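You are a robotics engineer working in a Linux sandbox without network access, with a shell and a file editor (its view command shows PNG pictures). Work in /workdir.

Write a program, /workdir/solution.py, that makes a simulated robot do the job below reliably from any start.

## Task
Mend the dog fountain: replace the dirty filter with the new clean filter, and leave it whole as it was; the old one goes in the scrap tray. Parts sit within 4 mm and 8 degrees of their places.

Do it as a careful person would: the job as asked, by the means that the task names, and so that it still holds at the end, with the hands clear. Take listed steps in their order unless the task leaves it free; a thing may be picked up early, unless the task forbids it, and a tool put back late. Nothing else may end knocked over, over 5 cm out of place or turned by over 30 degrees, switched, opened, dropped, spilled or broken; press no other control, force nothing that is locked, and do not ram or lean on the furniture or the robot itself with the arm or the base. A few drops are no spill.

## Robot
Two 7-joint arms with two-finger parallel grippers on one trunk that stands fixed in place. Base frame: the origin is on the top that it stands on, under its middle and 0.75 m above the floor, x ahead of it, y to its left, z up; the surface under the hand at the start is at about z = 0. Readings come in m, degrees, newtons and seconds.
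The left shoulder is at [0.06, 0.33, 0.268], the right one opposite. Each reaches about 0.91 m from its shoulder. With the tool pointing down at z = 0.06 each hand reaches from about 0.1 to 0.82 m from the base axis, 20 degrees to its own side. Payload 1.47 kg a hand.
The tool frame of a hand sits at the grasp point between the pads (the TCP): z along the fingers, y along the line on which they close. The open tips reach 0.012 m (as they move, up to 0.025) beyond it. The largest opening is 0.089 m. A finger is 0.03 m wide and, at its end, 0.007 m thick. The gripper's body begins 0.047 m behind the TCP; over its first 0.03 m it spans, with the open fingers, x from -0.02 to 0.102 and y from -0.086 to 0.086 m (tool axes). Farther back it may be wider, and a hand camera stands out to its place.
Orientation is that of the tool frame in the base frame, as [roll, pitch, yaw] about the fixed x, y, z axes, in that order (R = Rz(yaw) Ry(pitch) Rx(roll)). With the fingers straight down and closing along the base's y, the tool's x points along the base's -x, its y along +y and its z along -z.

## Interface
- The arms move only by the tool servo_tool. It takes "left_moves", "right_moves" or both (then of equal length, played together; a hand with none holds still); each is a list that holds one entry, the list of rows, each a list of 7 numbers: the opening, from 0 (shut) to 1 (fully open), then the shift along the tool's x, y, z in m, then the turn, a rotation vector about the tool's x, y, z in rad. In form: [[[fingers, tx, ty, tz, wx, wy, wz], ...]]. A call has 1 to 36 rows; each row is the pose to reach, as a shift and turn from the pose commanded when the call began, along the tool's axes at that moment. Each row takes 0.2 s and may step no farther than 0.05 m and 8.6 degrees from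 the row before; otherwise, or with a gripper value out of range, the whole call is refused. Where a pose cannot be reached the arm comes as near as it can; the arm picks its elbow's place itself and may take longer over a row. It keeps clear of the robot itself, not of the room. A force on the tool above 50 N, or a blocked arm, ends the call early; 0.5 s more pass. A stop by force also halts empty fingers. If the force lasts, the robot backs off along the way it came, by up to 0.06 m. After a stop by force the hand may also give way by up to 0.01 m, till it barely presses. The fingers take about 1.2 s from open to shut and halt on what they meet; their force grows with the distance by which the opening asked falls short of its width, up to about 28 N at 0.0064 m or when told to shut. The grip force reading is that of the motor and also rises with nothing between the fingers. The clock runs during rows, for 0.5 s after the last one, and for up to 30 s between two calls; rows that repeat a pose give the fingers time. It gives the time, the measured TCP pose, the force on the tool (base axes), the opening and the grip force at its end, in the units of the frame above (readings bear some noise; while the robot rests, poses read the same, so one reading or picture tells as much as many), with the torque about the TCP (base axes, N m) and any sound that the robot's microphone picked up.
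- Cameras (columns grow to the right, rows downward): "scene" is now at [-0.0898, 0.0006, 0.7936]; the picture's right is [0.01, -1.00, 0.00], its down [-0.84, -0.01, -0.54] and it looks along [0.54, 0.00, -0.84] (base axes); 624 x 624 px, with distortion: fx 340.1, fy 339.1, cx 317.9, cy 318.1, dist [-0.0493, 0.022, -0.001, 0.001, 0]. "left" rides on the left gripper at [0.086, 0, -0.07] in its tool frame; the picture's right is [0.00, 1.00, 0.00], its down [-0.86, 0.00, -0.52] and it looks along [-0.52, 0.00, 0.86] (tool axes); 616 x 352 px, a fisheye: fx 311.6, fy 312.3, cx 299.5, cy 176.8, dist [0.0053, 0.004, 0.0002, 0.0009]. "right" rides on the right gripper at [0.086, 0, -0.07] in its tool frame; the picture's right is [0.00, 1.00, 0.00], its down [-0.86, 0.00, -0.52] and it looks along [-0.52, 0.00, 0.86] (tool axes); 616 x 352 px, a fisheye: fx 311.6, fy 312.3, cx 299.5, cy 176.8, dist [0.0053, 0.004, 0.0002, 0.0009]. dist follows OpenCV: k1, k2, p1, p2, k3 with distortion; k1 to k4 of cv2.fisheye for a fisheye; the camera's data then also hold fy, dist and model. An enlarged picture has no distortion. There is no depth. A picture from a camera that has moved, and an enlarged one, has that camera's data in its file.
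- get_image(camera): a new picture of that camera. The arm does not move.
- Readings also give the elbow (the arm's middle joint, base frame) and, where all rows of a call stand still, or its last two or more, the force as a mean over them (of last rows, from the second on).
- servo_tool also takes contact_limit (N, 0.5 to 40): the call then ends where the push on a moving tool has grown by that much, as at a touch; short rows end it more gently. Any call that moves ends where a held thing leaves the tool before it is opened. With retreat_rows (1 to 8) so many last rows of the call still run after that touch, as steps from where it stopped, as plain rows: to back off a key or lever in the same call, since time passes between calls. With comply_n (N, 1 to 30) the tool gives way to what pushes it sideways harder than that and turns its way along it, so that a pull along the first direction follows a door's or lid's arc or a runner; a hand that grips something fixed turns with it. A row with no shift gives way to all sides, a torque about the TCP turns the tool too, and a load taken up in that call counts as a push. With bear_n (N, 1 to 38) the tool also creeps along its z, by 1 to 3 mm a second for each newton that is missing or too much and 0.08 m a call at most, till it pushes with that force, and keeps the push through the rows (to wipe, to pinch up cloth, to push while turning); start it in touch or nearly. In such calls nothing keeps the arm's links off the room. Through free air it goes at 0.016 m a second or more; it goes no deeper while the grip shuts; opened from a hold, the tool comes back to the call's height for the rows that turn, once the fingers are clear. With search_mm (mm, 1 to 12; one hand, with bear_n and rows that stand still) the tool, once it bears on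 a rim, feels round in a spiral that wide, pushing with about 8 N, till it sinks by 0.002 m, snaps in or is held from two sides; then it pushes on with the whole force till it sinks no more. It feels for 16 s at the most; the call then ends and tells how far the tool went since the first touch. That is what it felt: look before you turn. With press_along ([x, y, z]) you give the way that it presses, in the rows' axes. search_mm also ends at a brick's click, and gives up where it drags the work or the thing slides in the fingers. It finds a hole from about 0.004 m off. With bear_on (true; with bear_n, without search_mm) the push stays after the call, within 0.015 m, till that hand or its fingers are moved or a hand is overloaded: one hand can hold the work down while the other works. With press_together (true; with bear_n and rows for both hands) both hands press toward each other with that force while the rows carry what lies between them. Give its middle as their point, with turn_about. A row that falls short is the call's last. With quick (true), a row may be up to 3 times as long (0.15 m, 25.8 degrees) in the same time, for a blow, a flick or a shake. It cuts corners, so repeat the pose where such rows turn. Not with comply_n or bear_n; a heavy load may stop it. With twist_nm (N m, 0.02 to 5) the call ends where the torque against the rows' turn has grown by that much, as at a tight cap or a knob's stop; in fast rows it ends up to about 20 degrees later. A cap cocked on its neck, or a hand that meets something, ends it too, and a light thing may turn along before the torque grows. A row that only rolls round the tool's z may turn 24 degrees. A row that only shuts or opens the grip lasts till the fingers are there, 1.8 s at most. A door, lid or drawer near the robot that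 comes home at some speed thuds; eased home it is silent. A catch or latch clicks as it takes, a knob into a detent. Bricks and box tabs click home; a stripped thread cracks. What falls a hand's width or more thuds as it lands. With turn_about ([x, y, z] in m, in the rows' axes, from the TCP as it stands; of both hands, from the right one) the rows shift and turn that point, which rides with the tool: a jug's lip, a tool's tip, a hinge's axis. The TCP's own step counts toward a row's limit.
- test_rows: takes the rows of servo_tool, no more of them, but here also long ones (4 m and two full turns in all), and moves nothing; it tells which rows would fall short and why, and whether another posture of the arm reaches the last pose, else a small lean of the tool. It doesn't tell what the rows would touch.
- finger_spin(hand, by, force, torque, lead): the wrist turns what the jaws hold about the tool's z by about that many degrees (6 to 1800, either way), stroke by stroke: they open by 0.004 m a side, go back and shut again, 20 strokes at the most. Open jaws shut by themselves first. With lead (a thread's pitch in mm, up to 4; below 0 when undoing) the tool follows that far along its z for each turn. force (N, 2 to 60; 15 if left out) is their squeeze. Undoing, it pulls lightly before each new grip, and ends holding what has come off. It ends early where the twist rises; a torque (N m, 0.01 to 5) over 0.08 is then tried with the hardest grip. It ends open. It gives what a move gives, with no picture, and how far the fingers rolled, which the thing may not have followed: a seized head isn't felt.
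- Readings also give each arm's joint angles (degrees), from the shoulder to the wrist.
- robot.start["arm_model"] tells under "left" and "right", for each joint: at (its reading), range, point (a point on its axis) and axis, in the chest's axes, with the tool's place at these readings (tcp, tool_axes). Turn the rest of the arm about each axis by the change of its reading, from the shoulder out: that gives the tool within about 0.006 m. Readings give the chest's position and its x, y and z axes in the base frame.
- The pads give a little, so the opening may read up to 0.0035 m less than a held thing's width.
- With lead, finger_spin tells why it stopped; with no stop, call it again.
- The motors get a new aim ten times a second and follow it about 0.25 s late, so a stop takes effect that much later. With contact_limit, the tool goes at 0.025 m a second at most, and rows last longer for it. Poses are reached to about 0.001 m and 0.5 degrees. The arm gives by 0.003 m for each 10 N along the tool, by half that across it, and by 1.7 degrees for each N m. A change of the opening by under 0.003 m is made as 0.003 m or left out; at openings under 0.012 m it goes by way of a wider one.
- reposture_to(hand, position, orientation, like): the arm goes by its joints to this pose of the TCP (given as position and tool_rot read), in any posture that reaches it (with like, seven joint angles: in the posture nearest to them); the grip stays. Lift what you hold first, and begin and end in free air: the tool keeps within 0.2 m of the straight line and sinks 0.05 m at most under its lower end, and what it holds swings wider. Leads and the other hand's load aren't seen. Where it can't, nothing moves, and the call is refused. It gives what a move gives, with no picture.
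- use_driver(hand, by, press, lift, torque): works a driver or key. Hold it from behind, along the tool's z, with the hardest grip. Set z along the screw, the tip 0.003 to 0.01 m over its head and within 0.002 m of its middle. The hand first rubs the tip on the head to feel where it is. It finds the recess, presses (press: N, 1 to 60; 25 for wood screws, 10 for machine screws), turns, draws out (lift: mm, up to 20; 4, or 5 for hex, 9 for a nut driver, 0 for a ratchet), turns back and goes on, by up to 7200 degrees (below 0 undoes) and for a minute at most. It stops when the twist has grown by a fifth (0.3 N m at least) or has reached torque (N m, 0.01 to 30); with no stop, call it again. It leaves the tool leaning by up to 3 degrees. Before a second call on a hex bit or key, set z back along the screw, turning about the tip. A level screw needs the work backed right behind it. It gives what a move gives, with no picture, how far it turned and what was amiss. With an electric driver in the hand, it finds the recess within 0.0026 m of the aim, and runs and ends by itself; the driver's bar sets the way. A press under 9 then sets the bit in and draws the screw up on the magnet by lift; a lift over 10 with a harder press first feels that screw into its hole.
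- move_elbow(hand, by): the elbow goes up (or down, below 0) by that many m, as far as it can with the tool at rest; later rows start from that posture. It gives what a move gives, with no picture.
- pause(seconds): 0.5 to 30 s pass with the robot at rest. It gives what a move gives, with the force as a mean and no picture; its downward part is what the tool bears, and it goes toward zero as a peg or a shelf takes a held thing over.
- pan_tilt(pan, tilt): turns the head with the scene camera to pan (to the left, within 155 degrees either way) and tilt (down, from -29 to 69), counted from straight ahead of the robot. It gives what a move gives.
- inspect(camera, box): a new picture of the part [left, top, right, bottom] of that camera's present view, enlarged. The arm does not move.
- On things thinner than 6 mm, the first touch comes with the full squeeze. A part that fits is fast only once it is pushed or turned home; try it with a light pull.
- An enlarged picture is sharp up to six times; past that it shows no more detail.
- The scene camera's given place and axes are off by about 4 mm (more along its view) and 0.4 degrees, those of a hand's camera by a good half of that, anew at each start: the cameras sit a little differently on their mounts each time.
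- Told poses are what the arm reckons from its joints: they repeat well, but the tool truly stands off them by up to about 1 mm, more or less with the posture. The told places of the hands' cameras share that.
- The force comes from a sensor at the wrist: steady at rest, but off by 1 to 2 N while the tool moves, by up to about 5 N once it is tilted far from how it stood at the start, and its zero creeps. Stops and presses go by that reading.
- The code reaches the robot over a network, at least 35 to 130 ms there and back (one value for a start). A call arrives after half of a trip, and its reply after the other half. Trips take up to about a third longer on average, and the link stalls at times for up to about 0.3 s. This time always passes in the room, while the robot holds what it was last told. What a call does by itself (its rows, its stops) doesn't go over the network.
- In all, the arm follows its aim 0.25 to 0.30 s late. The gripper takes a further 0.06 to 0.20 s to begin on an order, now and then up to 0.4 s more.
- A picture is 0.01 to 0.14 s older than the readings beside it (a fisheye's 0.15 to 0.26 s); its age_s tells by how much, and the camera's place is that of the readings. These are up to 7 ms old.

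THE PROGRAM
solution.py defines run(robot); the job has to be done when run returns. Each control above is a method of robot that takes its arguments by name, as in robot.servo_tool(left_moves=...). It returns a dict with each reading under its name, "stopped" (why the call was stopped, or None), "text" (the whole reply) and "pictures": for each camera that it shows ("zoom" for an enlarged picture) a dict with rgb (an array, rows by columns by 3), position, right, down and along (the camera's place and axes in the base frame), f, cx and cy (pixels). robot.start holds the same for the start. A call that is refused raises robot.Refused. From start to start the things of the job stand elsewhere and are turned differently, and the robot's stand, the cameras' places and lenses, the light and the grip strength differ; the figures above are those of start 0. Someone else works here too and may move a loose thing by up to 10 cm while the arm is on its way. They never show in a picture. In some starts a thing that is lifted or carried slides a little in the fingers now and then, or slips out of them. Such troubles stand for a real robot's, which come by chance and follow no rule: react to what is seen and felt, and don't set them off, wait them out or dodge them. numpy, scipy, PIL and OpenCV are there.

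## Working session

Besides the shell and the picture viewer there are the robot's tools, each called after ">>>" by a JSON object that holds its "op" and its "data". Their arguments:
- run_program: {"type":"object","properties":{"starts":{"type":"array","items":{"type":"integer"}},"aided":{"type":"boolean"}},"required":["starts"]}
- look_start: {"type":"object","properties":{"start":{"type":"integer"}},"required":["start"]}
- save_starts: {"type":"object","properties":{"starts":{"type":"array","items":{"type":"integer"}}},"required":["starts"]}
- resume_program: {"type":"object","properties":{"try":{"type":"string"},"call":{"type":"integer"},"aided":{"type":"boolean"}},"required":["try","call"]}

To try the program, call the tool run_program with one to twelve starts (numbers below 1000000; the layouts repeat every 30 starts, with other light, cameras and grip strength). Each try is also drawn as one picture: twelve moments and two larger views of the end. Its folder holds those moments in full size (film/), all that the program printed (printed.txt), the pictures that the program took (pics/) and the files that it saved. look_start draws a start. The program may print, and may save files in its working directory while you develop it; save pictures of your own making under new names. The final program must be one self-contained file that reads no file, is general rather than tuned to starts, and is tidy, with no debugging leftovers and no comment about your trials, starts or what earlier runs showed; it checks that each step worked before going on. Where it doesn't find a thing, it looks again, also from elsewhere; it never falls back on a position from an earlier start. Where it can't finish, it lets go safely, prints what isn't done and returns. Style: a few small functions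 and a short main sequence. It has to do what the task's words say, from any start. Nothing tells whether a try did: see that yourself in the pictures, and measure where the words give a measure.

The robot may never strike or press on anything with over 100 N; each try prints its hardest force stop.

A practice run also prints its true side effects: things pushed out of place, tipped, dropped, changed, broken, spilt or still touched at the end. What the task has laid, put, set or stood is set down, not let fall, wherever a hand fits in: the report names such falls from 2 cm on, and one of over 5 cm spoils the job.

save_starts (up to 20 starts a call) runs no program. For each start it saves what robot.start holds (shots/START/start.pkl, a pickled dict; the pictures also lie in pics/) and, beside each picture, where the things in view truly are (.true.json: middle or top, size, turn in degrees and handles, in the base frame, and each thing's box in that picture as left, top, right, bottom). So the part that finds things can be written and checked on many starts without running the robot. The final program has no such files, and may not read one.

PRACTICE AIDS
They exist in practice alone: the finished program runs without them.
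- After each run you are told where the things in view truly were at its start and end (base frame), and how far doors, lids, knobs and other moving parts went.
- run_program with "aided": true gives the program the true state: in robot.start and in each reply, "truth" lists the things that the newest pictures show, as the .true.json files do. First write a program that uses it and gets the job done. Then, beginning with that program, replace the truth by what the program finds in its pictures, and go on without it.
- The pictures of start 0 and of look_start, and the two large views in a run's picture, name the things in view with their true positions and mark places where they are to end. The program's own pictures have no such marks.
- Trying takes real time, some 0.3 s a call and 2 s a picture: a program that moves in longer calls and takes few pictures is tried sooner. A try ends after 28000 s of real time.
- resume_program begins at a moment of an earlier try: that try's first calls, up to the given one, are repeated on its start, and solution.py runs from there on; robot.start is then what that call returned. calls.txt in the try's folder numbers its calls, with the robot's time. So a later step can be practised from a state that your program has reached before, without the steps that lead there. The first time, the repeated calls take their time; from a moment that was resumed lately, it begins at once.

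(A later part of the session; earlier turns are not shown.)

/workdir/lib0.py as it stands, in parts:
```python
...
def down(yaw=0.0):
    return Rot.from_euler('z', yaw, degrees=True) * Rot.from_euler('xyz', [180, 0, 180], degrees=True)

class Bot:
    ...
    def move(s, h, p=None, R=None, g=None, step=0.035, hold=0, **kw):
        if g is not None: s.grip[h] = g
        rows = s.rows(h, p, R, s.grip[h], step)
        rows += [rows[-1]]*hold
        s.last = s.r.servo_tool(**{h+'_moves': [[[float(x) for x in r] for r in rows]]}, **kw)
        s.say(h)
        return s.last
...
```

>>> {"op": "run_program", "data": {"starts": [0], "aided": true}}

```text
start 0: the program ran to its end; ended at 15 s after 16 calls; force stops 0; side effects: none; picture: runs/003_start0/film.png
truly, at the start (base frame, m): clean filter middle [0.47, 0.377, 0.019], turned 171.0 degrees; drinking dish middle [0.336, 0.0, 0.114], turned -90.0 degrees; spout tube middle [0.336, 0.0, 0.144], turned -90.0 degrees; spout head middle [0.336, 0.0, 0.166], turned -90.0 degrees; fountain scrap top [0.436, -0.36, 0.01], turned -90.0 degrees; dog fountain middle [0.336, 0.0, 0.077], turned -90.0 degrees; grey work board middle [0.366, 0.0, 0.003], turned -90.0 degrees; scrap tray middle [0.436, -0.36, 0.019], turned -90.0 degrees
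truly, at the end (base frame, m): clean filter middle [0.47, 0.377, 0.019], turned 171.0 degrees; drinking dish middle [0.336, 0.0, 0.114], turned -90.0 degrees; spout tube middle [0.336, 0.0, 0.144], turned -90.0 degrees; spout head middle [0.336, 0.0, 0.166], turned -90.0 degrees; fountain scrap top [0.436, -0.36, 0.01], turned -90.0 degrees; dog fountain middle [0.336, 0.0, 0.077], turned -90.0 degrees; grey work board middle [0.366, 0.0, 0.003], turned -90.0 degrees; folded purple t-shirt middle [0.715, 0.345, 0.031], turned 91.0 degrees; folded green t-shirt middle [0.705, 0.341, 0.01], turned 89.0 degrees
2.6 right [0.2497, -0.4203, 0.3502] [179.9, 0.0, -180.0] F [0.1, 0.0, 0.0] T [0.01, 0.01, -0.01] w 0.0888 gf 0.0 stop None {}
time: 2.6
left_position: [0.3621, 0.1483, 0.4297]
left_tool_rot: [180.0, 0.0, 179.9]
left_wrist_force: [-0.1, -0.1, 0.0]
left_ft_torque: [0.01, -0.01, 0.0]
left_width: 0.0888
left_gripper_force: 0.1
left_joint angles: [46.6, -21.3, -11.5, 104.2, -4.2, 96.7, -144.6]
left_elbow: [0.027, 0.3801, 0.56]
right_position: [0.2497, -0.4203, 0.3502]
right_tool_rot: [179.9, 0.0, -180.0]
right_wrist_force: [0.1, 0.0, 0.0]
right_ft_torque: [0.01, 0.01, -0.01]
right_width: 0.0888
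right_gripper_force: 0.0
right_joint angles: [42.2, -69.0, -28.3, 134.2, -28.0, 109.8, -159.0]
right_elbow: [-0.1139, -0.5209, 0.4161]
right joints allow a turn about the tool's z of: [360.0, -90.0]
chest position: [0.0, 0.0001, 0.2679]
chest axes: [[1.0, -0.0001, 0.0], [0.0001, 1.0, 0.0], [0.0, 0.0, 1.0]]
head pan, tilt: [0.5, 57.4]
dict_keys(['stopped', 'text', 'time', 'left_position', 'left_tool_rot', 'left_wrist_force', 'left_ft_torque', 'left_width', 'left_gripper_force', 'left_joint angles', 'left_elbow', 'right_position', 'right_tool_rot', 'right_wrist_force', 'right_ft_torque', 'right_width', 'right_gripper_force', 'right_joint angles', 'right_elbow', "right joints allow a turn about the tool's z of", 'chest position', 'chest axes', 'head pan, tilt', 'truth', 'pictures']) dict_keys([])
5.4 left [0.4691, 0.3776, 0.1497] [180.0, -0.1, -180.0] F [0.1, 0.4, -0.1] T [-0.06, 0.01, 0.0] w 0.0888 gf 0.0 stop None {}
3.37 times; it has an f, cx and cy of its own
{'position': array([-8.980e-02,  7.000e-04,  7.936e-01]), 'right': array([ 0.0088, -1.    ,  0.    ]), 'down': array([-0.8425, -0.0074, -0.5386]), 'along': array([ 0.5386,  0.0047, -0.8426]), 'f': 1147.4, 'cx': -159.2, 'cy': 701.6, 'age_s': 0.034} (624, 624, 3)
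7.4 left [0.3812, 0.3765, 0.0602] [180.0, 0.0, -180.0] F [-0.1, -0.3, 0.0] T [0.04, -0.01, 0.0] w 0.0888 gf 0.1 stop None {}
9.5 left [0.3793, 0.377, 0.2996] [180.0, 0.1, -180.0] F [0.1, 0.1, -0.2] T [-0.01, 0.01, 0.0] w 0.0888 gf 0.1 stop None {}
13.5 right [0.2506, -0.0009, 0.2702] [-180.0, 0.0, -180.0] F [0.0, -0.3, 0.0] T [0.04, 0.01, 0.0] w 0.0888 gf 0.1 stop None {}
14.8 right [0.1988, -0.0006, 0.1897] [-179.9, 0.0, -180.0] F [0.0, -0.2, 0.1] T [0.02, 0.01, 0.0] w 0.0888 gf 0.1 stop None {}
```

```bash
cd /workdir; ls runs/003_start0 runs/003_start0/pics; cat runs/003_start0/calls.txt | cut -c1-200
```

```text
runs/003_start0:
calls.txt
film
film.png
pics
printed.txt
solution.py

runs/003_start0/pics:
000_left.json
000_left.png
000_right.json
000_right.png
000_scene.json
000_scene.png
004_zoom.json
004_zoom.png
005_zoom.json
005_zoom.png
006_zoom.json
006_zoom.png
007_zoom.json
007_zoom.png
008_zoom.json
008_zoom.png
009_zoom.json
009_zoom.png
010_left.json
010_left.png
012_left.json
012_left.png
016_right.json
016_right.png
018_right.json
018_right.png
1 2.6 s servo_tool
2 5.4 s servo_tool
3 5.5 s inspect
4 5.5 s inspect
5 5.6 s inspect
6 5.7 s inspect
7 5.8 s inspect
8 5.9 s inspect
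9 6.0 s get_image
10 7.4 s servo_tool
11 7.4 s get_image
12 9.5 s servo_tool
13 13.5 s servo_tool
14 13.5 s get_image
15 14.8 s servo_tool
16 14.8 s get_image
```

View /workdir/runs/003_start0/pics/004_zoom.png

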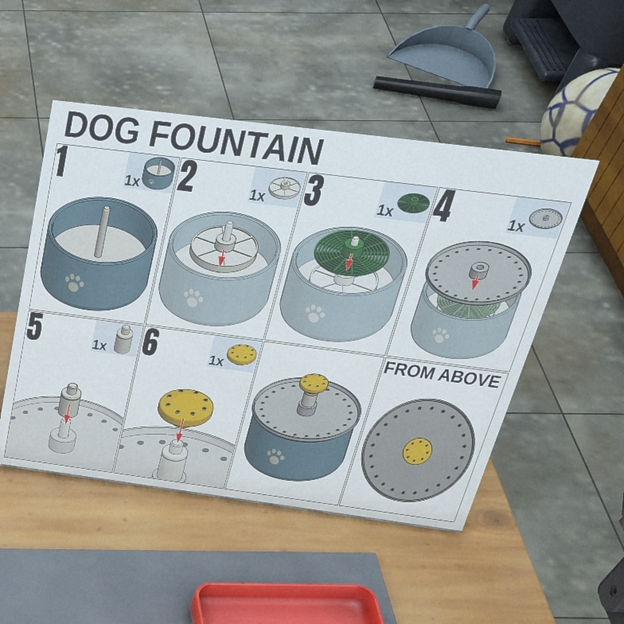

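View /workdir/runs/003_start0/pics/008_zoom.png

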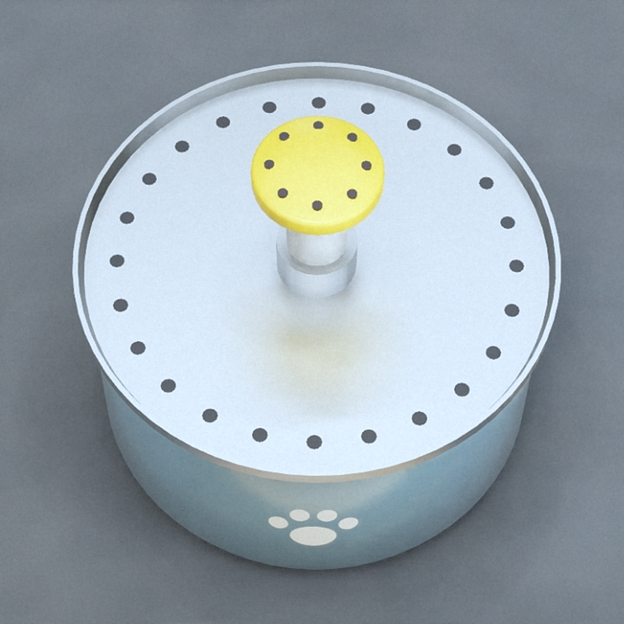

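```bash
cd /workdir; cat > mont.py <<'EOF'
import sys
from PIL import Image, ImageDraw
out, cols = sys.argv[1], int(sys.argv[2])
ims=[Image.open(f).convert('RGB') for f in sys.argv[3:]]
w=max(i.width for i in ims); h=max(i.height for i in ims)
M=Image.new('RGB',(w*cols,h*((len(ims)+cols-1)//cols)))
for k,im in enumerate(ims):
    ImageDraw.Draw(im).text((3,3),'/'.join(sys.argv[3+k].split('/')[-3:]),fill=(255,0,255))
    M.paste(im,(w*(k%cols),h*(k//cols)))
M.save(out)
EOF
P=runs/003_start0/pics; python3 mont.py pics/a.png 2 $P/010_left.png $P/012_left.png $P/016_right.png $P/018_right.png
```

```text
(no output)
```

View /workdir/pics/a.png

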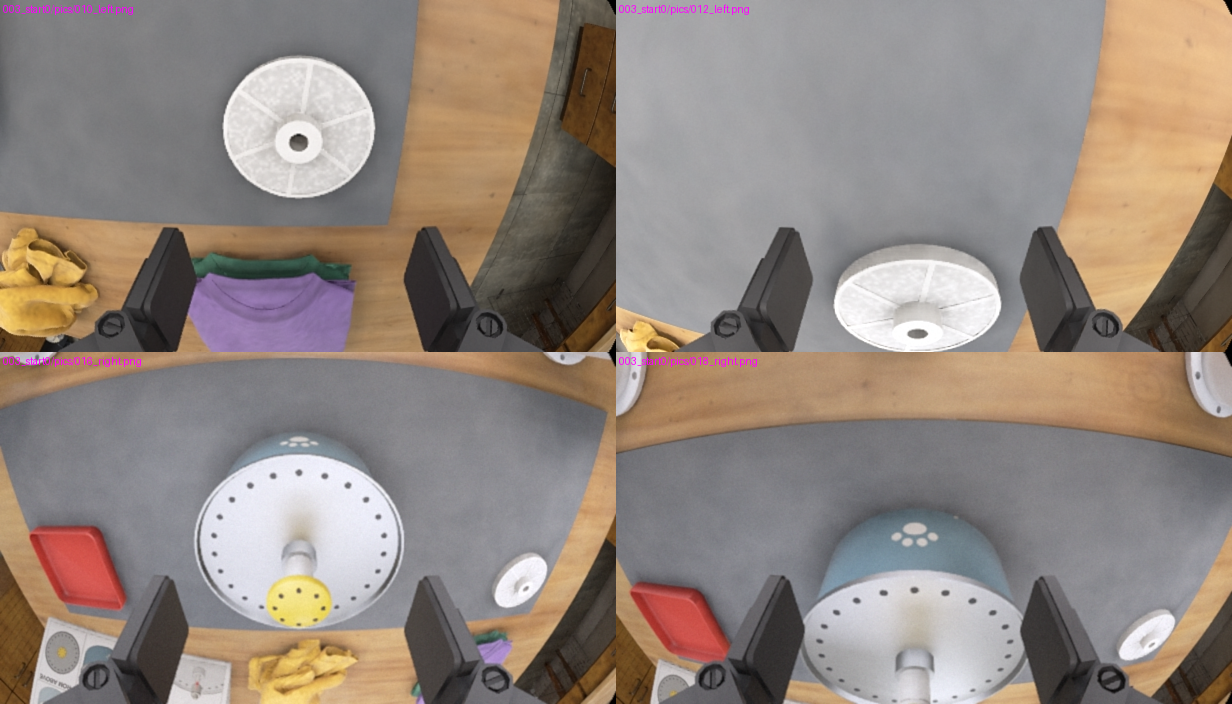

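```bash
cd /workdir; P=runs/003_start0/pics; python3 mont.py pics/a.png 2 $P/005_zoom.png $P/006_zoom.png $P/007_zoom.png $P/009_zoom.png
```

```text
(no output)
```

View /workdir/pics/a.png

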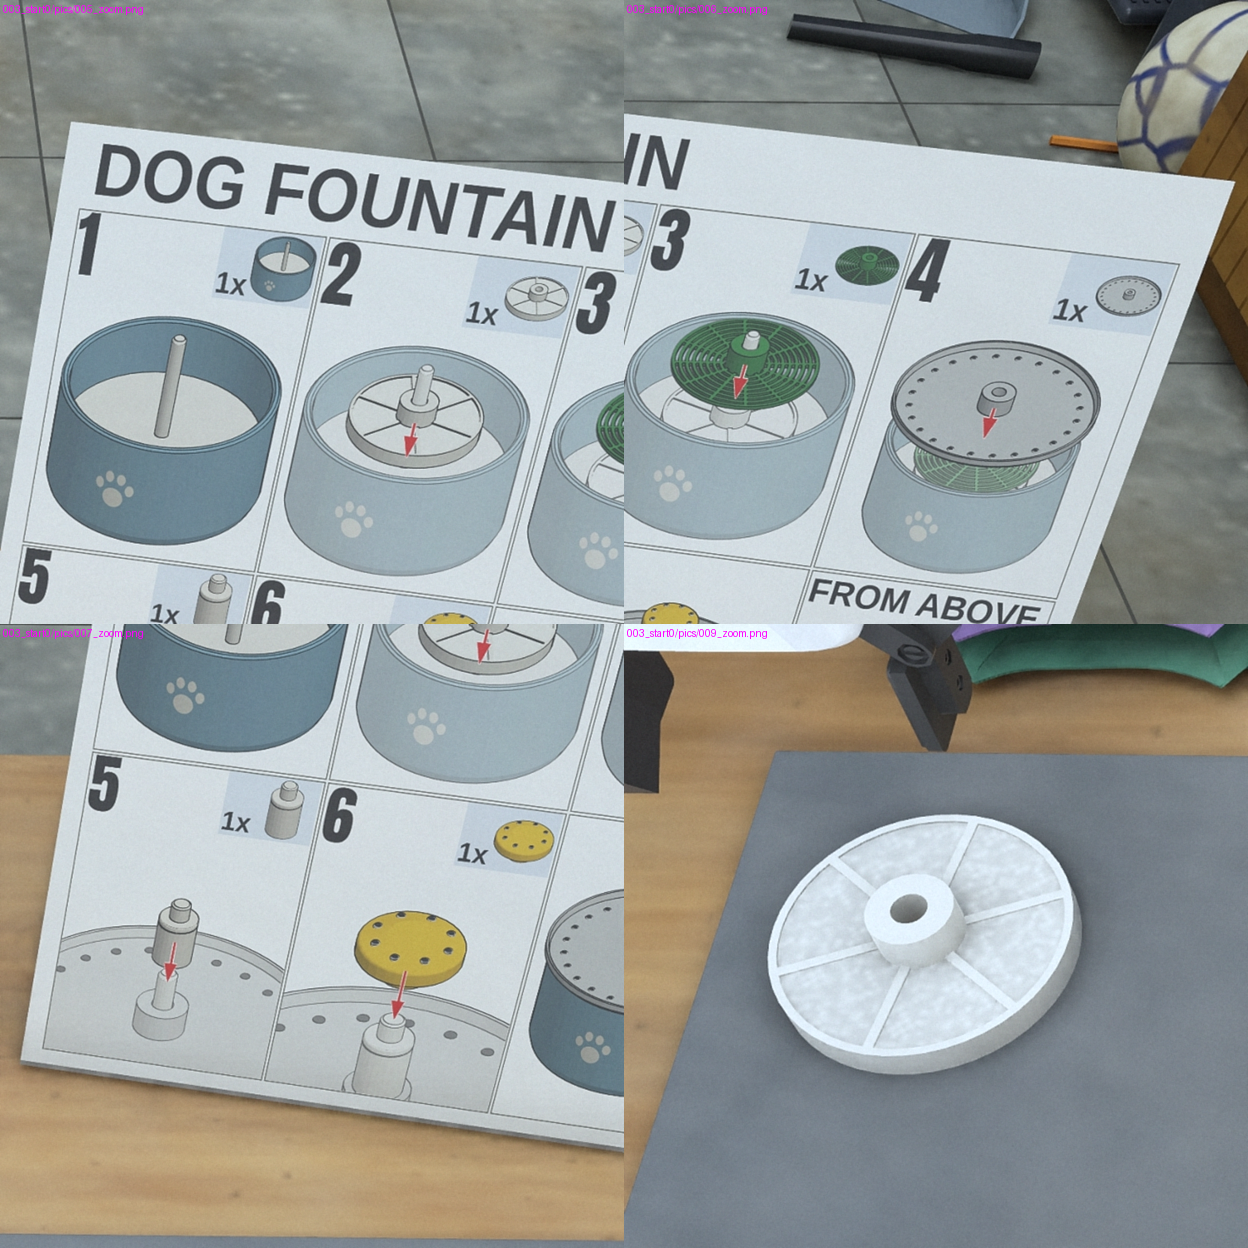

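```bash
cd /workdir; cat lib0.py > solution.py; cat >> solution.py <<'EOF'

def run(robot):
    b = Bot(robot)
    b.move('left', [0.3, 0.42, 0.35], down())
    b.move('right', [0.25, -0.25, 0.3], down())
    b.move('right', [0.25, -0.25, 0.045], down())
    for g in (1.0, 0.8, 0.65, 0.55, 0.45, 0.35, 0.25, 0.0):
        b.move('right', [0.25, -0.25, 0.038], down(), g=g, hold=4)
        robot.get_image(camera='right')
        b.move('right', [0.25, -0.25, 0.010], down(), step=0.001, contact_limit=2)
        print(b.last['text'].split('\n')[0:2])
        b.move('right', [0.25, -0.25, 0.038], down())
    b.move('right', [0.25, -0.25, 0.25], down(), g=0.8)
    b.move('right', [0.336, 0.0, 0.25], down())
    robot.get_image(camera='right')
    b.move('right', [0.336, 0.0, 0.185], down(), step=0.02, hold=2)
    robot.get_image(camera='right')
EOF
```

```text
(no output)
```

>>> {"op": "run_program", "data": {"starts": [0], "aided": true}}

```text
start 0: the program ran to its end; ended at 58 s after 40 calls; force stops 0; side effects: none; picture: runs/004_start0/film.png
truly, at the start (base frame, m): clean filter middle [0.47, 0.377, 0.019], turned 171.0 degrees; drinking dish middle [0.336, 0.0, 0.114], turned -90.0 degrees; spout tube middle [0.336, 0.0, 0.144], turned -90.0 degrees; spout head middle [0.336, 0.0, 0.166], turned -90.0 degrees; fountain scrap top [0.436, -0.36, 0.01], turned -90.0 degrees; dog fountain middle [0.336, 0.0, 0.077], turned -90.0 degrees; grey work board middle [0.366, 0.0, 0.003], turned -90.0 degrees; scrap tray middle [0.436, -0.36, 0.019], turned -90.0 degrees
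truly, at the end (base frame, m): clean filter middle [0.47, 0.377, 0.019], turned 171.0 degrees; drinking dish middle [0.336, 0.0, 0.114], turned -90.0 degrees; spout tube middle [0.336, 0.0, 0.144], turned -90.0 degrees; spout head middle [0.336, 0.0, 0.166], turned -90.0 degrees; fountain scrap top [0.436, -0.36, 0.01], turned -90.0 degrees; dog fountain middle [0.336, 0.0, 0.077], turned -90.0 degrees; grey work board middle [0.366, 0.0, 0.003], turned -90.0 degrees; yellow t-shirt middle [0.692, -0.009, 0.032], its own corners (two of the hem, then the upper outer ends) [[0.771, -0.005, 0.001], [0.699, -0.013, 0.001], [0.643, 0.089, 0.001], [0.747, -0.086, 0.001]], the middle of its top edge [0.608, 0.013, 0.005], 21% lying open; scrap tray middle [0.436, -0.36, 0.019], turned -90.0 degrees
row 11 (right hand): the force on the tool changed by as much as was asked; the commanded pose now lies on the row's line, as far along as the tool got {}
['time: 35.9', 'left_position: [0.3005, 0.4199, 0.3499]']
36.8 right [0.2499, -0.2498, 0.0376] [-179.9, 0.1, -179.9] F [0.0, -0.3, -0.4] T [0.04, 0.0, 0.0] w 0.0399 gf 0.1 stop None {}
38.4 right [0.2502, -0.2497, 0.0385] [-179.9, 0.0, -179.9] F [-0.1, -0.2, -0.3] T [0.02, -0.02, 0.01] w 0.0307 gf 0.1 stop None {}
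41.0 right [0.2508, -0.2499, 0.0313] [179.6, 0.0, -179.9] F [-0.1, 0.2, 0.3] T [-0.01, -0.02, 0.01] w 0.0307 gf 0.2 stop stopped in row 10 (right hand): the force on the tool changed by as much as was asked; the commanded pose now lies on the row's line, as far along as the tool got {}
['time: 41.0', 'left_position: [0.3005, 0.4199, 0.3499]']
41.9 right [0.2489, -0.2502, 0.0375] [-179.9, 0.0, -179.9] F [0.2, 0.0, -0.4] T [0.01, 0.04, 0.0] w 0.0307 gf 0.1 stop None {}
43.5 right [0.2503, -0.2502, 0.0378] [-179.9, 0.0, -179.9] F [0.0, -0.2, 0.1] T [0.02, 0.0, 0.0] w 0.0221 gf 0.0 stop None {}
45.9 right [0.2507, -0.2499, 0.0313] [-179.9, 0.0, -179.9] F [0.1, -0.2, 0.0] T [0.02, 0.01, 0.0] w 0.0221 gf 0.0 stop stopped in row 9 (right hand): the force on the tool changed by as much as was asked; the commanded pose now lies on the row's line, as far along as the tool got {}
['time: 45.9', 'left_position: [0.3005, 0.4199, 0.3499]']
46.8 right [0.2494, -0.2502, 0.0378] [-179.9, 0.0, 179.6] F [-0.1, 0.0, -0.4] T [0.0, 0.0, 0.0] w 0.0221 gf 0.0 stop None {}
48.4 right [0.2505, -0.25, 0.0378] [179.6, 0.0, -179.9] F [0.1, -0.2, 0.1] T [0.03, 0.01, 0.0] w 0.0 gf 22.8 stop None {}
51.1 right [0.2502, -0.2499, 0.0304] [-179.9, 0.0, -179.9] F [0.0, 0.1, 0.7] T [0.09, 0.0, -0.01] w 0.0 gf 22.3 stop stopped in row 11 (right hand): the force on the tool changed by as much as was asked; the commanded pose now lies on the row's line, as far along as the tool got {}
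['time: 51.1', 'left_position: [0.3005, 0.42, 0.3499]']
51.9 right [0.25, -0.2497, 0.038] [-179.9, 0.0, -179.9] F [-0.1, -0.3, 0.0] T [0.04, -0.01, 0.0] w 0.0 gf 22.5 stop None {}
53.9 right [0.25, -0.2508, 0.2496] [179.7, -0.2, 180.0] F [0.0, -0.4, -0.2] T [0.06, 0.0, 0.0] w 0.0709 gf 0.1 stop None {}
56.3 right [0.3372, 0.0003, 0.2499] [-180.0, 0.0, 180.0] F [-0.1, -0.1, 0.1] T [0.02, -0.01, 0.0] w 0.0709 gf 0.0 stop None {}
58.2 right [0.3355, -0.0008, 0.1857] [179.9, 0.1, 179.9] F [-0.1, -0.2, 0.1] T [0.03, -0.01, 0.01] w 0.0709 gf 0.0 stop None {}
```

```bash
cd /workdir; cut -c1-150 runs/004_start0/printed.txt | grep -v '^\['; ls runs/004_start0/pics/*.png; P=runs/004_start0/pics; python3 mont.py pics/a.png 2 $(ls $P/*right.png | sed -n '2p;6p;8p;9p;10p;11p')
```

```text
2.6 left [0.3005, 0.4203, 0.3496] [-179.9, 0.0, -180.0] F [0.2, -0.2, -0.2] T [0.04, 0.03, 0.0] w 0.0888 gf 0.1 stop None {}
4.2 right [0.2495, -0.2502, 0.2993] [179.9, 0.2, -180.0] F [0.1, 0.0, -0.1] T [0.0, 0.02, 0.0] w 0.0888 gf 0.1 stop None {}
6.8 right [0.2498, -0.2501, 0.0454] [-179.9, -0.3, -179.9] F [0.1, 0.4, -0.2] T [-0.05, 0.01, 0.01] w 0.0888 gf 0.1 stop None {}
8.4 right [0.2492, -0.2502, 0.0382] [-179.8, 0.1, -179.9] F [-0.1, 0.2, 0.1] T [-0.03, -0.02, 0.01] w 0.0888 gf 0.0 stop None {}
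13.6 right [0.2501, -0.2498, 0.0185] [-179.9, 0.1, 180.0] F [0.0, 0.0, 0.7] T [0.04, 0.01, 0.0] w 0.0888 gf 0.1 stop stopped in row 23 (right hand): t
14.4 right [0.2495, -0.25, 0.038] [179.6, 0.2, -179.9] F [0.0, -0.1, -0.1] T [0.02, 0.01, 0.0] w 0.0888 gf 0.1 stop None {}
16.0 right [0.2505, -0.25, 0.0378] [-179.9, -0.1, 179.6] F [0.2, 0.1, -0.3] T [-0.02, 0.03, 0.0] w 0.0709 gf 0.1 stop None {}
19.8 right [0.2507, -0.2501, 0.0245] [-179.9, -0.1, -179.9] F [-0.4, -0.3, 0.7] T [0.0, -0.02, 0.01] w 0.0709 gf 0.1 stop stopped in row 16 (right han
20.6 right [0.25, -0.2506, 0.0375] [-179.9, -0.1, -179.9] F [0.0, -0.1, -0.4] T [0.02, 0.0, 0.0] w 0.0709 gf 0.0 stop None {}
22.2 right [0.2499, -0.2497, 0.0388] [-179.8, -0.1, -179.9] F [0.2, 0.0, -0.3] T [0.01, 0.03, 0.0] w 0.0581 gf 0.1 stop None {}
25.5 right [0.2498, -0.2496, 0.0276] [-179.9, 0.0, 179.6] F [-0.5, -0.1, 0.6] T [0.0, -0.02, 0.01] w 0.0581 gf 0.0 stop stopped in row 13 (right hand)
26.3 right [0.2506, -0.2495, 0.0383] [179.5, 0.0, -179.9] F [-0.3, 0.1, 0.2] T [-0.01, -0.04, 0.0] w 0.0581 gf 0.1 stop None {}
27.9 right [0.2501, -0.2506, 0.0379] [-179.9, 0.0, -179.9] F [-0.3, 0.1, -0.1] T [-0.02, -0.04, 0.0] w 0.0488 gf 0.1 stop None {}
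30.6 right [0.25, -0.2506, 0.0292] [-179.9, 0.0, -179.9] F [0.0, -0.2, -0.1] T [0.04, -0.02, 0.01] w 0.0488 gf 0.1 stop stopped in row 10 (right hand)
31.6 right [0.249, -0.2502, 0.0374] [-179.9, 0.0, -179.9] F [0.1, 0.3, -0.1] T [-0.04, 0.02, 0.0] w 0.0488 gf 0.0 stop None {}
33.2 right [0.2507, -0.2499, 0.0383] [-179.9, 0.0, -179.9] F [-0.2, 0.2, 0.0] T [-0.03, -0.03, 0.0] w 0.0399 gf 0.1 stop None {}
35.9 right [0.2506, -0.2499, 0.0301] [-179.9, 0.0, 179.6] F [0.4, -0.2, -0.1] T [0.05, 0.02, 0.0] w 0.0399 gf 0.0 stop stopped in row 11 (right hand):
36.8 right [0.2499, -0.2498, 0.0376] [-179.9, 0.1, -179.9] F [0.0, -0.3, -0.4] T [0.04, 0.0, 0.0] w 0.0399 gf 0.1 stop None {}
38.4 right [0.2502, -0.2497, 0.0385] [-179.9, 0.0, -179.9] F [-0.1, -0.2, -0.3] T [0.02, -0.02, 0.01] w 0.0307 gf 0.1 stop None {}
41.0 right [0.2508, -0.2499, 0.0313] [179.6, 0.0, -179.9] F [-0.1, 0.2, 0.3] T [-0.01, -0.02, 0.01] w 0.0307 gf 0.2 stop stopped in row 10 (right hand
41.9 right [0.2489, -0.2502, 0.0375] [-179.9, 0.0, -179.9] F [0.2, 0.0, -0.4] T [0.01, 0.04, 0.0] w 0.0307 gf 0.1 stop None {}
43.5 right [0.2503, -0.2502, 0.0378] [-179.9, 0.0, -179.9] F [0.0, -0.2, 0.1] T [0.02, 0.0, 0.0] w 0.0221 gf 0.0 stop None {}
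45.9 right [0.2507, -0.2499, 0.0313] [-179.9, 0.0, -179.9] F [0.1, -0.2, 0.0] T [0.02, 0.01, 0.0] w 0.0221 gf 0.0 stop stopped in row 9 (right hand): 
46.8 right [0.2494, -0.2502, 0.0378] [-179.9, 0.0, 179.6] F [-0.1, 0.0, -0.4] T [0.0, 0.0, 0.0] w 0.0221 gf 0.0 stop None {}
48.4 right [0.2505, -0.25, 0.0378] [179.6, 0.0, -179.9] F [0.1, -0.2, 0.1] T [0.03, 0.01, 0.0] w 0.0 gf 22.8 stop None {}
51.1 right [0.2502, -0.2499, 0.0304] [-179.9, 0.0, -179.9] F [0.0, 0.1, 0.7] T [0.09, 0.0, -0.01] w 0.0 gf 22.3 stop stopped in row 11 (right hand): t
51.9 right [0.25, -0.2497, 0.038] [-179.9, 0.0, -179.9] F [-0.1, -0.3, 0.0] T [0.04, -0.01, 0.0] w 0.0 gf 22.5 stop None {}
53.9 right [0.25, -0.2508, 0.2496] [179.7, -0.2, 180.0] F [0.0, -0.4, -0.2] T [0.06, 0.0, 0.0] w 0.0709 gf 0.1 stop None {}
56.3 right [0.3372, 0.0003, 0.2499] [-180.0, 0.0, 180.0] F [-0.1, -0.1, 0.1] T [0.02, -0.01, 0.0] w 0.0709 gf 0.0 stop None {}
58.2 right [0.3355, -0.0008, 0.1857] [179.9, 0.1, 179.9] F [-0.1, -0.2, 0.1] T [0.03, -0.01, 0.01] w 0.0709 gf 0.0 stop None {}
runs/004_start0/pics/000_left.png
runs/004_start0/pics/000_right.png
runs/004_start0/pics/000_scene.png
runs/004_start0/pics/006_right.png
runs/004_start0/pics/011_right.png
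runs/004_start0/pics/016_right.png
runs/004_start0/pics/021_right.png
runs/004_start0/pics/026_right.png
runs/004_start0/pics/031_right.png
runs/004_start0/pics/036_right.png
runs/004_start0/pics/041_right.png
runs/004_start0/pics/047_right.png
runs/004_start0/pics/050_right.png
```

View /workdir/pics/a.png

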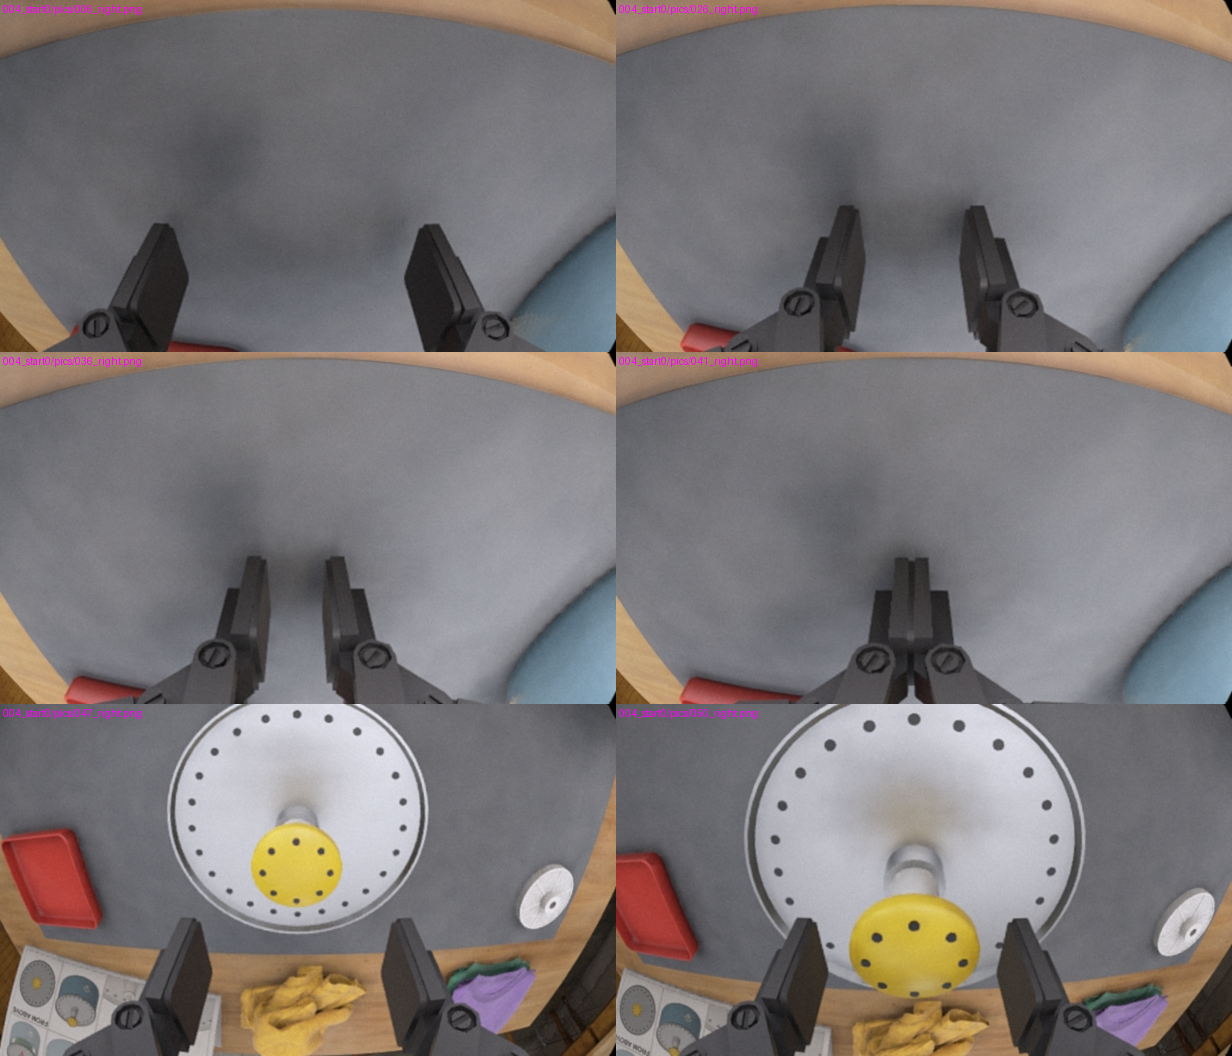

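```bash
cd /workdir; cat > lib0.py <<'EOF'
import numpy as np, cv2, pickle
from scipy.spatial.transform import Rotation as Rot, Slerp

def down(yaw=0.0):
    return Rot.from_euler('z', yaw, degrees=True) * Rot.from_euler('xyz', [180, 0, 180], degrees=True)

class Bot:
    def __init__(s, robot):
        s.r = robot; s.last = robot.start
        s.grip = {h: (1.0 if robot.start[h+'_width'] > 0.085 else 0.0 if robot.start[h+'_gripper_force']>5 else robot.start[h+'_width']/0.0888) for h in ('left', 'right')}
        s.cmd = {h: s.pose(h) for h in ('left', 'right')}
    def pose(s, h):
        return np.array(s.last[h+'_position']), Rot.from_euler('xyz', s.last[h+'_tool_rot'], degrees=True)
    def move(s, h, p=None, R=None, g=None, step=0.035, hold=0, dz=None, **kw):
        if g is not None: s.grip[h] = g
        p0, R0 = s.cmd[h]
        p = p0 if p is None else np.asarray(p, float)
        if dz is not None: p = p + [0,0,dz]
        R = R0 if R is None else R
        d = R0.inv().apply(p - p0); w = (R0.inv()*R).as_rotvec()
        n = int(max(1, np.ceil(np.linalg.norm(d)/step), np.ceil(np.degrees(np.linalg.norm(w))/8)))
        rows = [[s.grip[h], *(d*k/n), *(w*k/n)] for k in range(1, n+1)]
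        rows += [rows[-1]]*hold
        s.last = s.r.servo_tool(**{h+'_moves': [[[float(x) for x in r] for r in rows]]}, **kw)
        if s.last['stopped'] or 'bear_n' in kw:
            q = s.pose(h)[0]
            if np.linalg.norm(p-p0) > 1e-6 and 'search_mm' not in kw:
                u = (p-p0)/np.linalg.norm(p-p0); q = p0 + u*np.dot(q-p0,u)
            s.cmd[h] = (q, R)
        else: s.cmd[h] = (p, R)
        s.say(h)
        return s.last
    def say(s, h):
        l = s.last
        extra = [x for x in l['text'].split('\n') if not x.startswith(('time','left_','right_','chest','head pan','left joints','right joints','stopped'))]
        print(round(l['time'],1), h[0], l[h+'_position'], l[h+'_tool_rot'], 'F', l[h+'_wrist_force'], 'T', l[h+'_ft_torque'], 'w', l[h+'_width'], 'gf', l[h+'_gripper_force'], (l['stopped'] or '')[:90], extra or '')
    def pic(s, cam, names=None):
        r = s.r.get_image(camera=cam)
        if 'truth' in r:
            for t in r['truth']:
                if 'centre' in t and 'board' not in t['name'] and 'shirt' not in t['name'] and (names is None or any(n in t['name'] for n in names)):
                    print('   ', t['name'], t['centre'], t['size'], 'yaw', t['yaw'], 'tilt', t.get('tilt'), t.get('foot_top_z'))
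        return r
EOF
cat lib0.py > solution.py; cat >> solution.py <<'EOF'

def run(robot):
    b = Bot(robot)
    b.move('left', [0.3, 0.42, 0.35], down())
    h='right'
    b.move(h, [0.336, 0.0, 0.25], down(), g=0.8)
    b.move(h, [0.336, 0.0, 0.185], down(), step=0.02, hold=2)
    b.move(h, g=0)
    b.pic(h)
    for k in range(8):
        b.move(h, dz=0.002, hold=1)
    b.move(h, dz=0.04)
    b.pic(h); b.pic('scene')
    robot.inspect(camera='scene', box=[268, 255, 372, 360])
    b.move(h, [0.22, -0.16, 0.24])
    b.move(h, [0.22, -0.16, 0.05])
    b.move(h, [0.22, -0.16, 0.025], step=0.002, contact_limit=2)
    b.move(h, g=0.8)
    b.move(h, dz=0.06)
    b.pic(h)
    b.move(h, [0.22, -0.16, 0.24])
    b.move(h, [0.336, 0.0, 0.23], g=0.55)
    b.pic(h)
    b.move(h, [0.336, 0.0, 0.158], step=0.02, hold=2)
    b.pic(h)
    b.move(h, g=0)
    b.pic(h)
    for k in range(14):
        b.move(h, dz=0.002, hold=1)
    b.move(h, dz=0.04)
    b.pic(h); b.pic('scene')
    robot.inspect(camera='scene', box=[268, 255, 372, 360])
EOF
```

```text
(no output)
```

>>> {"op": "run_program", "data": {"starts": [0], "aided": true}}

```text
start 0: the program ran to its end; ended at 49 s after 48 calls; force stops 0; side effects: none; picture: runs/005_start0/film.png
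truly, at the start (base frame, m): clean filter middle [0.47, 0.377, 0.019], turned 171.0 degrees; drinking dish middle [0.336, 0.0, 0.114], turned -90.0 degrees; spout tube middle [0.336, 0.0, 0.144], turned -90.0 degrees; spout head middle [0.336, 0.0, 0.166], turned -90.0 degrees; fountain scrap top [0.436, -0.36, 0.01], turned -90.0 degrees; dog fountain middle [0.336, 0.0, 0.077], turned -90.0 degrees; grey work board middle [0.366, 0.0, 0.003], turned -90.0 degrees; scrap tray middle [0.436, -0.36, 0.019], turned -90.0 degrees
truly, at the end (base frame, m): clean filter middle [0.47, 0.377, 0.019], turned 171.0 degrees; drinking dish middle [0.336, 0.002, 0.114], turned -90.0 degrees; spout tube middle [0.22, -0.16, 0.026], turned -90.0 degrees; spout head middle [0.22, -0.16, 0.048], turned -90.0 degrees; fountain scrap top [0.436, -0.36, 0.01], turned -90.0 degrees; dog fountain middle [0.336, 0.002, 0.077], turned -90.0 degrees; grey work board middle [0.366, 0.0, 0.003], turned -90.0 degrees; yellow t-shirt middle [0.692, -0.009, 0.032], its own corners (two of the hem, then the upper outer ends) [[0.771, -0.005, 0.001], [0.699, -0.013, 0.001], [0.643, 0.089, 0.001], [0.747, -0.086, 0.001]], the middle of its top edge [0.608, 0.013, 0.005], 21% lying open; scrap tray middle [0.436, -0.36, 0.019], turned -90.0 degrees
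13, -0.01] w 0.0119 gf 27.5  
39.1 r [0.3375, 0.0001, 0.1609] [179.9, 0.4, 180.0] F [2.8, 0.3, -16.1] T [0.06, -0.15, -0.01] w 0.0119 gf 27.6  
40.1 r [0.3381, 0.0014, 0.1638] [179.7, 0.3, -179.9] F [-0.1, -0.1, -19.3] T [0.0, -0.04, 0.0] w 0.0119 gf 28.3  
41.5 r [0.3394, 0.0037, 0.1745] [179.3, 0.6, -179.9] F [-0.2, -0.2, -0.1] T [0.03, -0.03, 0.01] w 0.0 gf 20.3 stopped in row 2 (right hand): the held thing left the tool; the commanded pose is now the 
42.1 r [0.3393, 0.0034, 0.1765] [179.4, 0.5, -179.9] F [-0.1, -0.1, 0.0] T [0.02, 0.0, 0.0] w 0.0 gf 21.4 stopped in row 1 (right hand): the held thing left the tool; the commanded pose is now the 
43.1 r [0.3391, 0.0032, 0.1782] [179.4, 0.5, -179.9] F [0.1, -0.1, 0.1] T [0.01, 0.02, 0.0] w 0.0 gf 21.2  
44.1 r [0.3391, 0.0034, 0.1805] [179.4, 0.5, -179.9] F [0.1, -0.2, 0.0] T [0.02, 0.02, 0.0] w 0.0 gf 21.3  
45.1 r [0.3391, 0.0035, 0.1824] [179.4, 0.5, -179.9] F [0.0, 0.1, 0.0] T [-0.01, 0.0, 0.01] w 0.0 gf 21.6  
46.1 r [0.3393, 0.0033, 0.1844] [179.4, 0.5, -179.9] F [0.1, -0.2, 0.0] T [0.03, 0.01, 0.0] w 0.0 gf 21.2  
47.1 r [0.3392, 0.0033, 0.1862] [179.4, 0.5, -179.9] F [0.0, -0.1, -0.1] T [0.01, 0.0, 0.0] w 0.0 gf 21.1  
48.2 r [0.3395, 0.0035, 0.1882] [179.4, 0.5, -179.9] F [0.1, 0.0, -0.1] T [0.0, 0.02, 0.0] w 0.0 gf 21.3  
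49.2 r [0.339, 0.0023, 0.2279] [179.4, 0.5, -179.9] F [-0.1, -0.2, -0.4] T [0.03, -0.01, 0.01] w 0.0 gf 21.0  
    clean filter [0.47, 0.377, 0.019] [0.11, 0.11, 0.026] yaw 171.0 tilt 0 [0.006, 0.032]
    drinking dish [0.336, 0.002, 0.114] [0.194, 0.194, 0.02] yaw -90.0 tilt 0 [0.104, 0.124]
    spout tube [0.22, -0.16, 0.026] [0.024, 0.024, 0.04] yaw -90.0 tilt 0 [0.006, 0.046]
    spout head [0.22, -0.16, 0.048] [0.05, 0.05, 0.023] yaw -90.0 tilt 0 [0.036, 0.059]
    dog fountain [0.336, 0.002, 0.077] [0.184, 0.184, 0.142] yaw -90.0 tilt 0 [0.006, 0.148]
    scrap tray [0.436, -0.36, 0.019] [0.15, 0.15, 0.025] yaw -90.0 tilt 0 [0.006, 0.031]
    clean filter [0.47, 0.377, 0.019] [0.11, 0.11, 0.026] yaw 171.0 tilt 0 [0.006, 0.032]
    drinking dish [0.336, 0.002, 0.114] [0.194, 0.194, 0.02] yaw -90.0 tilt 0 [0.104, 0.124]
    spout tube [0.22, -0.16, 0.026] [0.024, 0.024, 0.04] yaw -90.0 tilt 0 [0.006, 0.046]
    spout head [0.22, -0.16, 0.048] [0.05, 0.05, 0.023] yaw -90.0 tilt 0 [0.036, 0.059]
    dog fountain [0.336, 0.002, 0.077] [0.184, 0.184, 0.142] yaw -90.0 tilt 0 [0.006, 0.148]
    scrap tray [0.436, -0.36, 0.019] [0.15, 0.15, 0.025] yaw -90.0 tilt 0 [0.006, 0.031]
```

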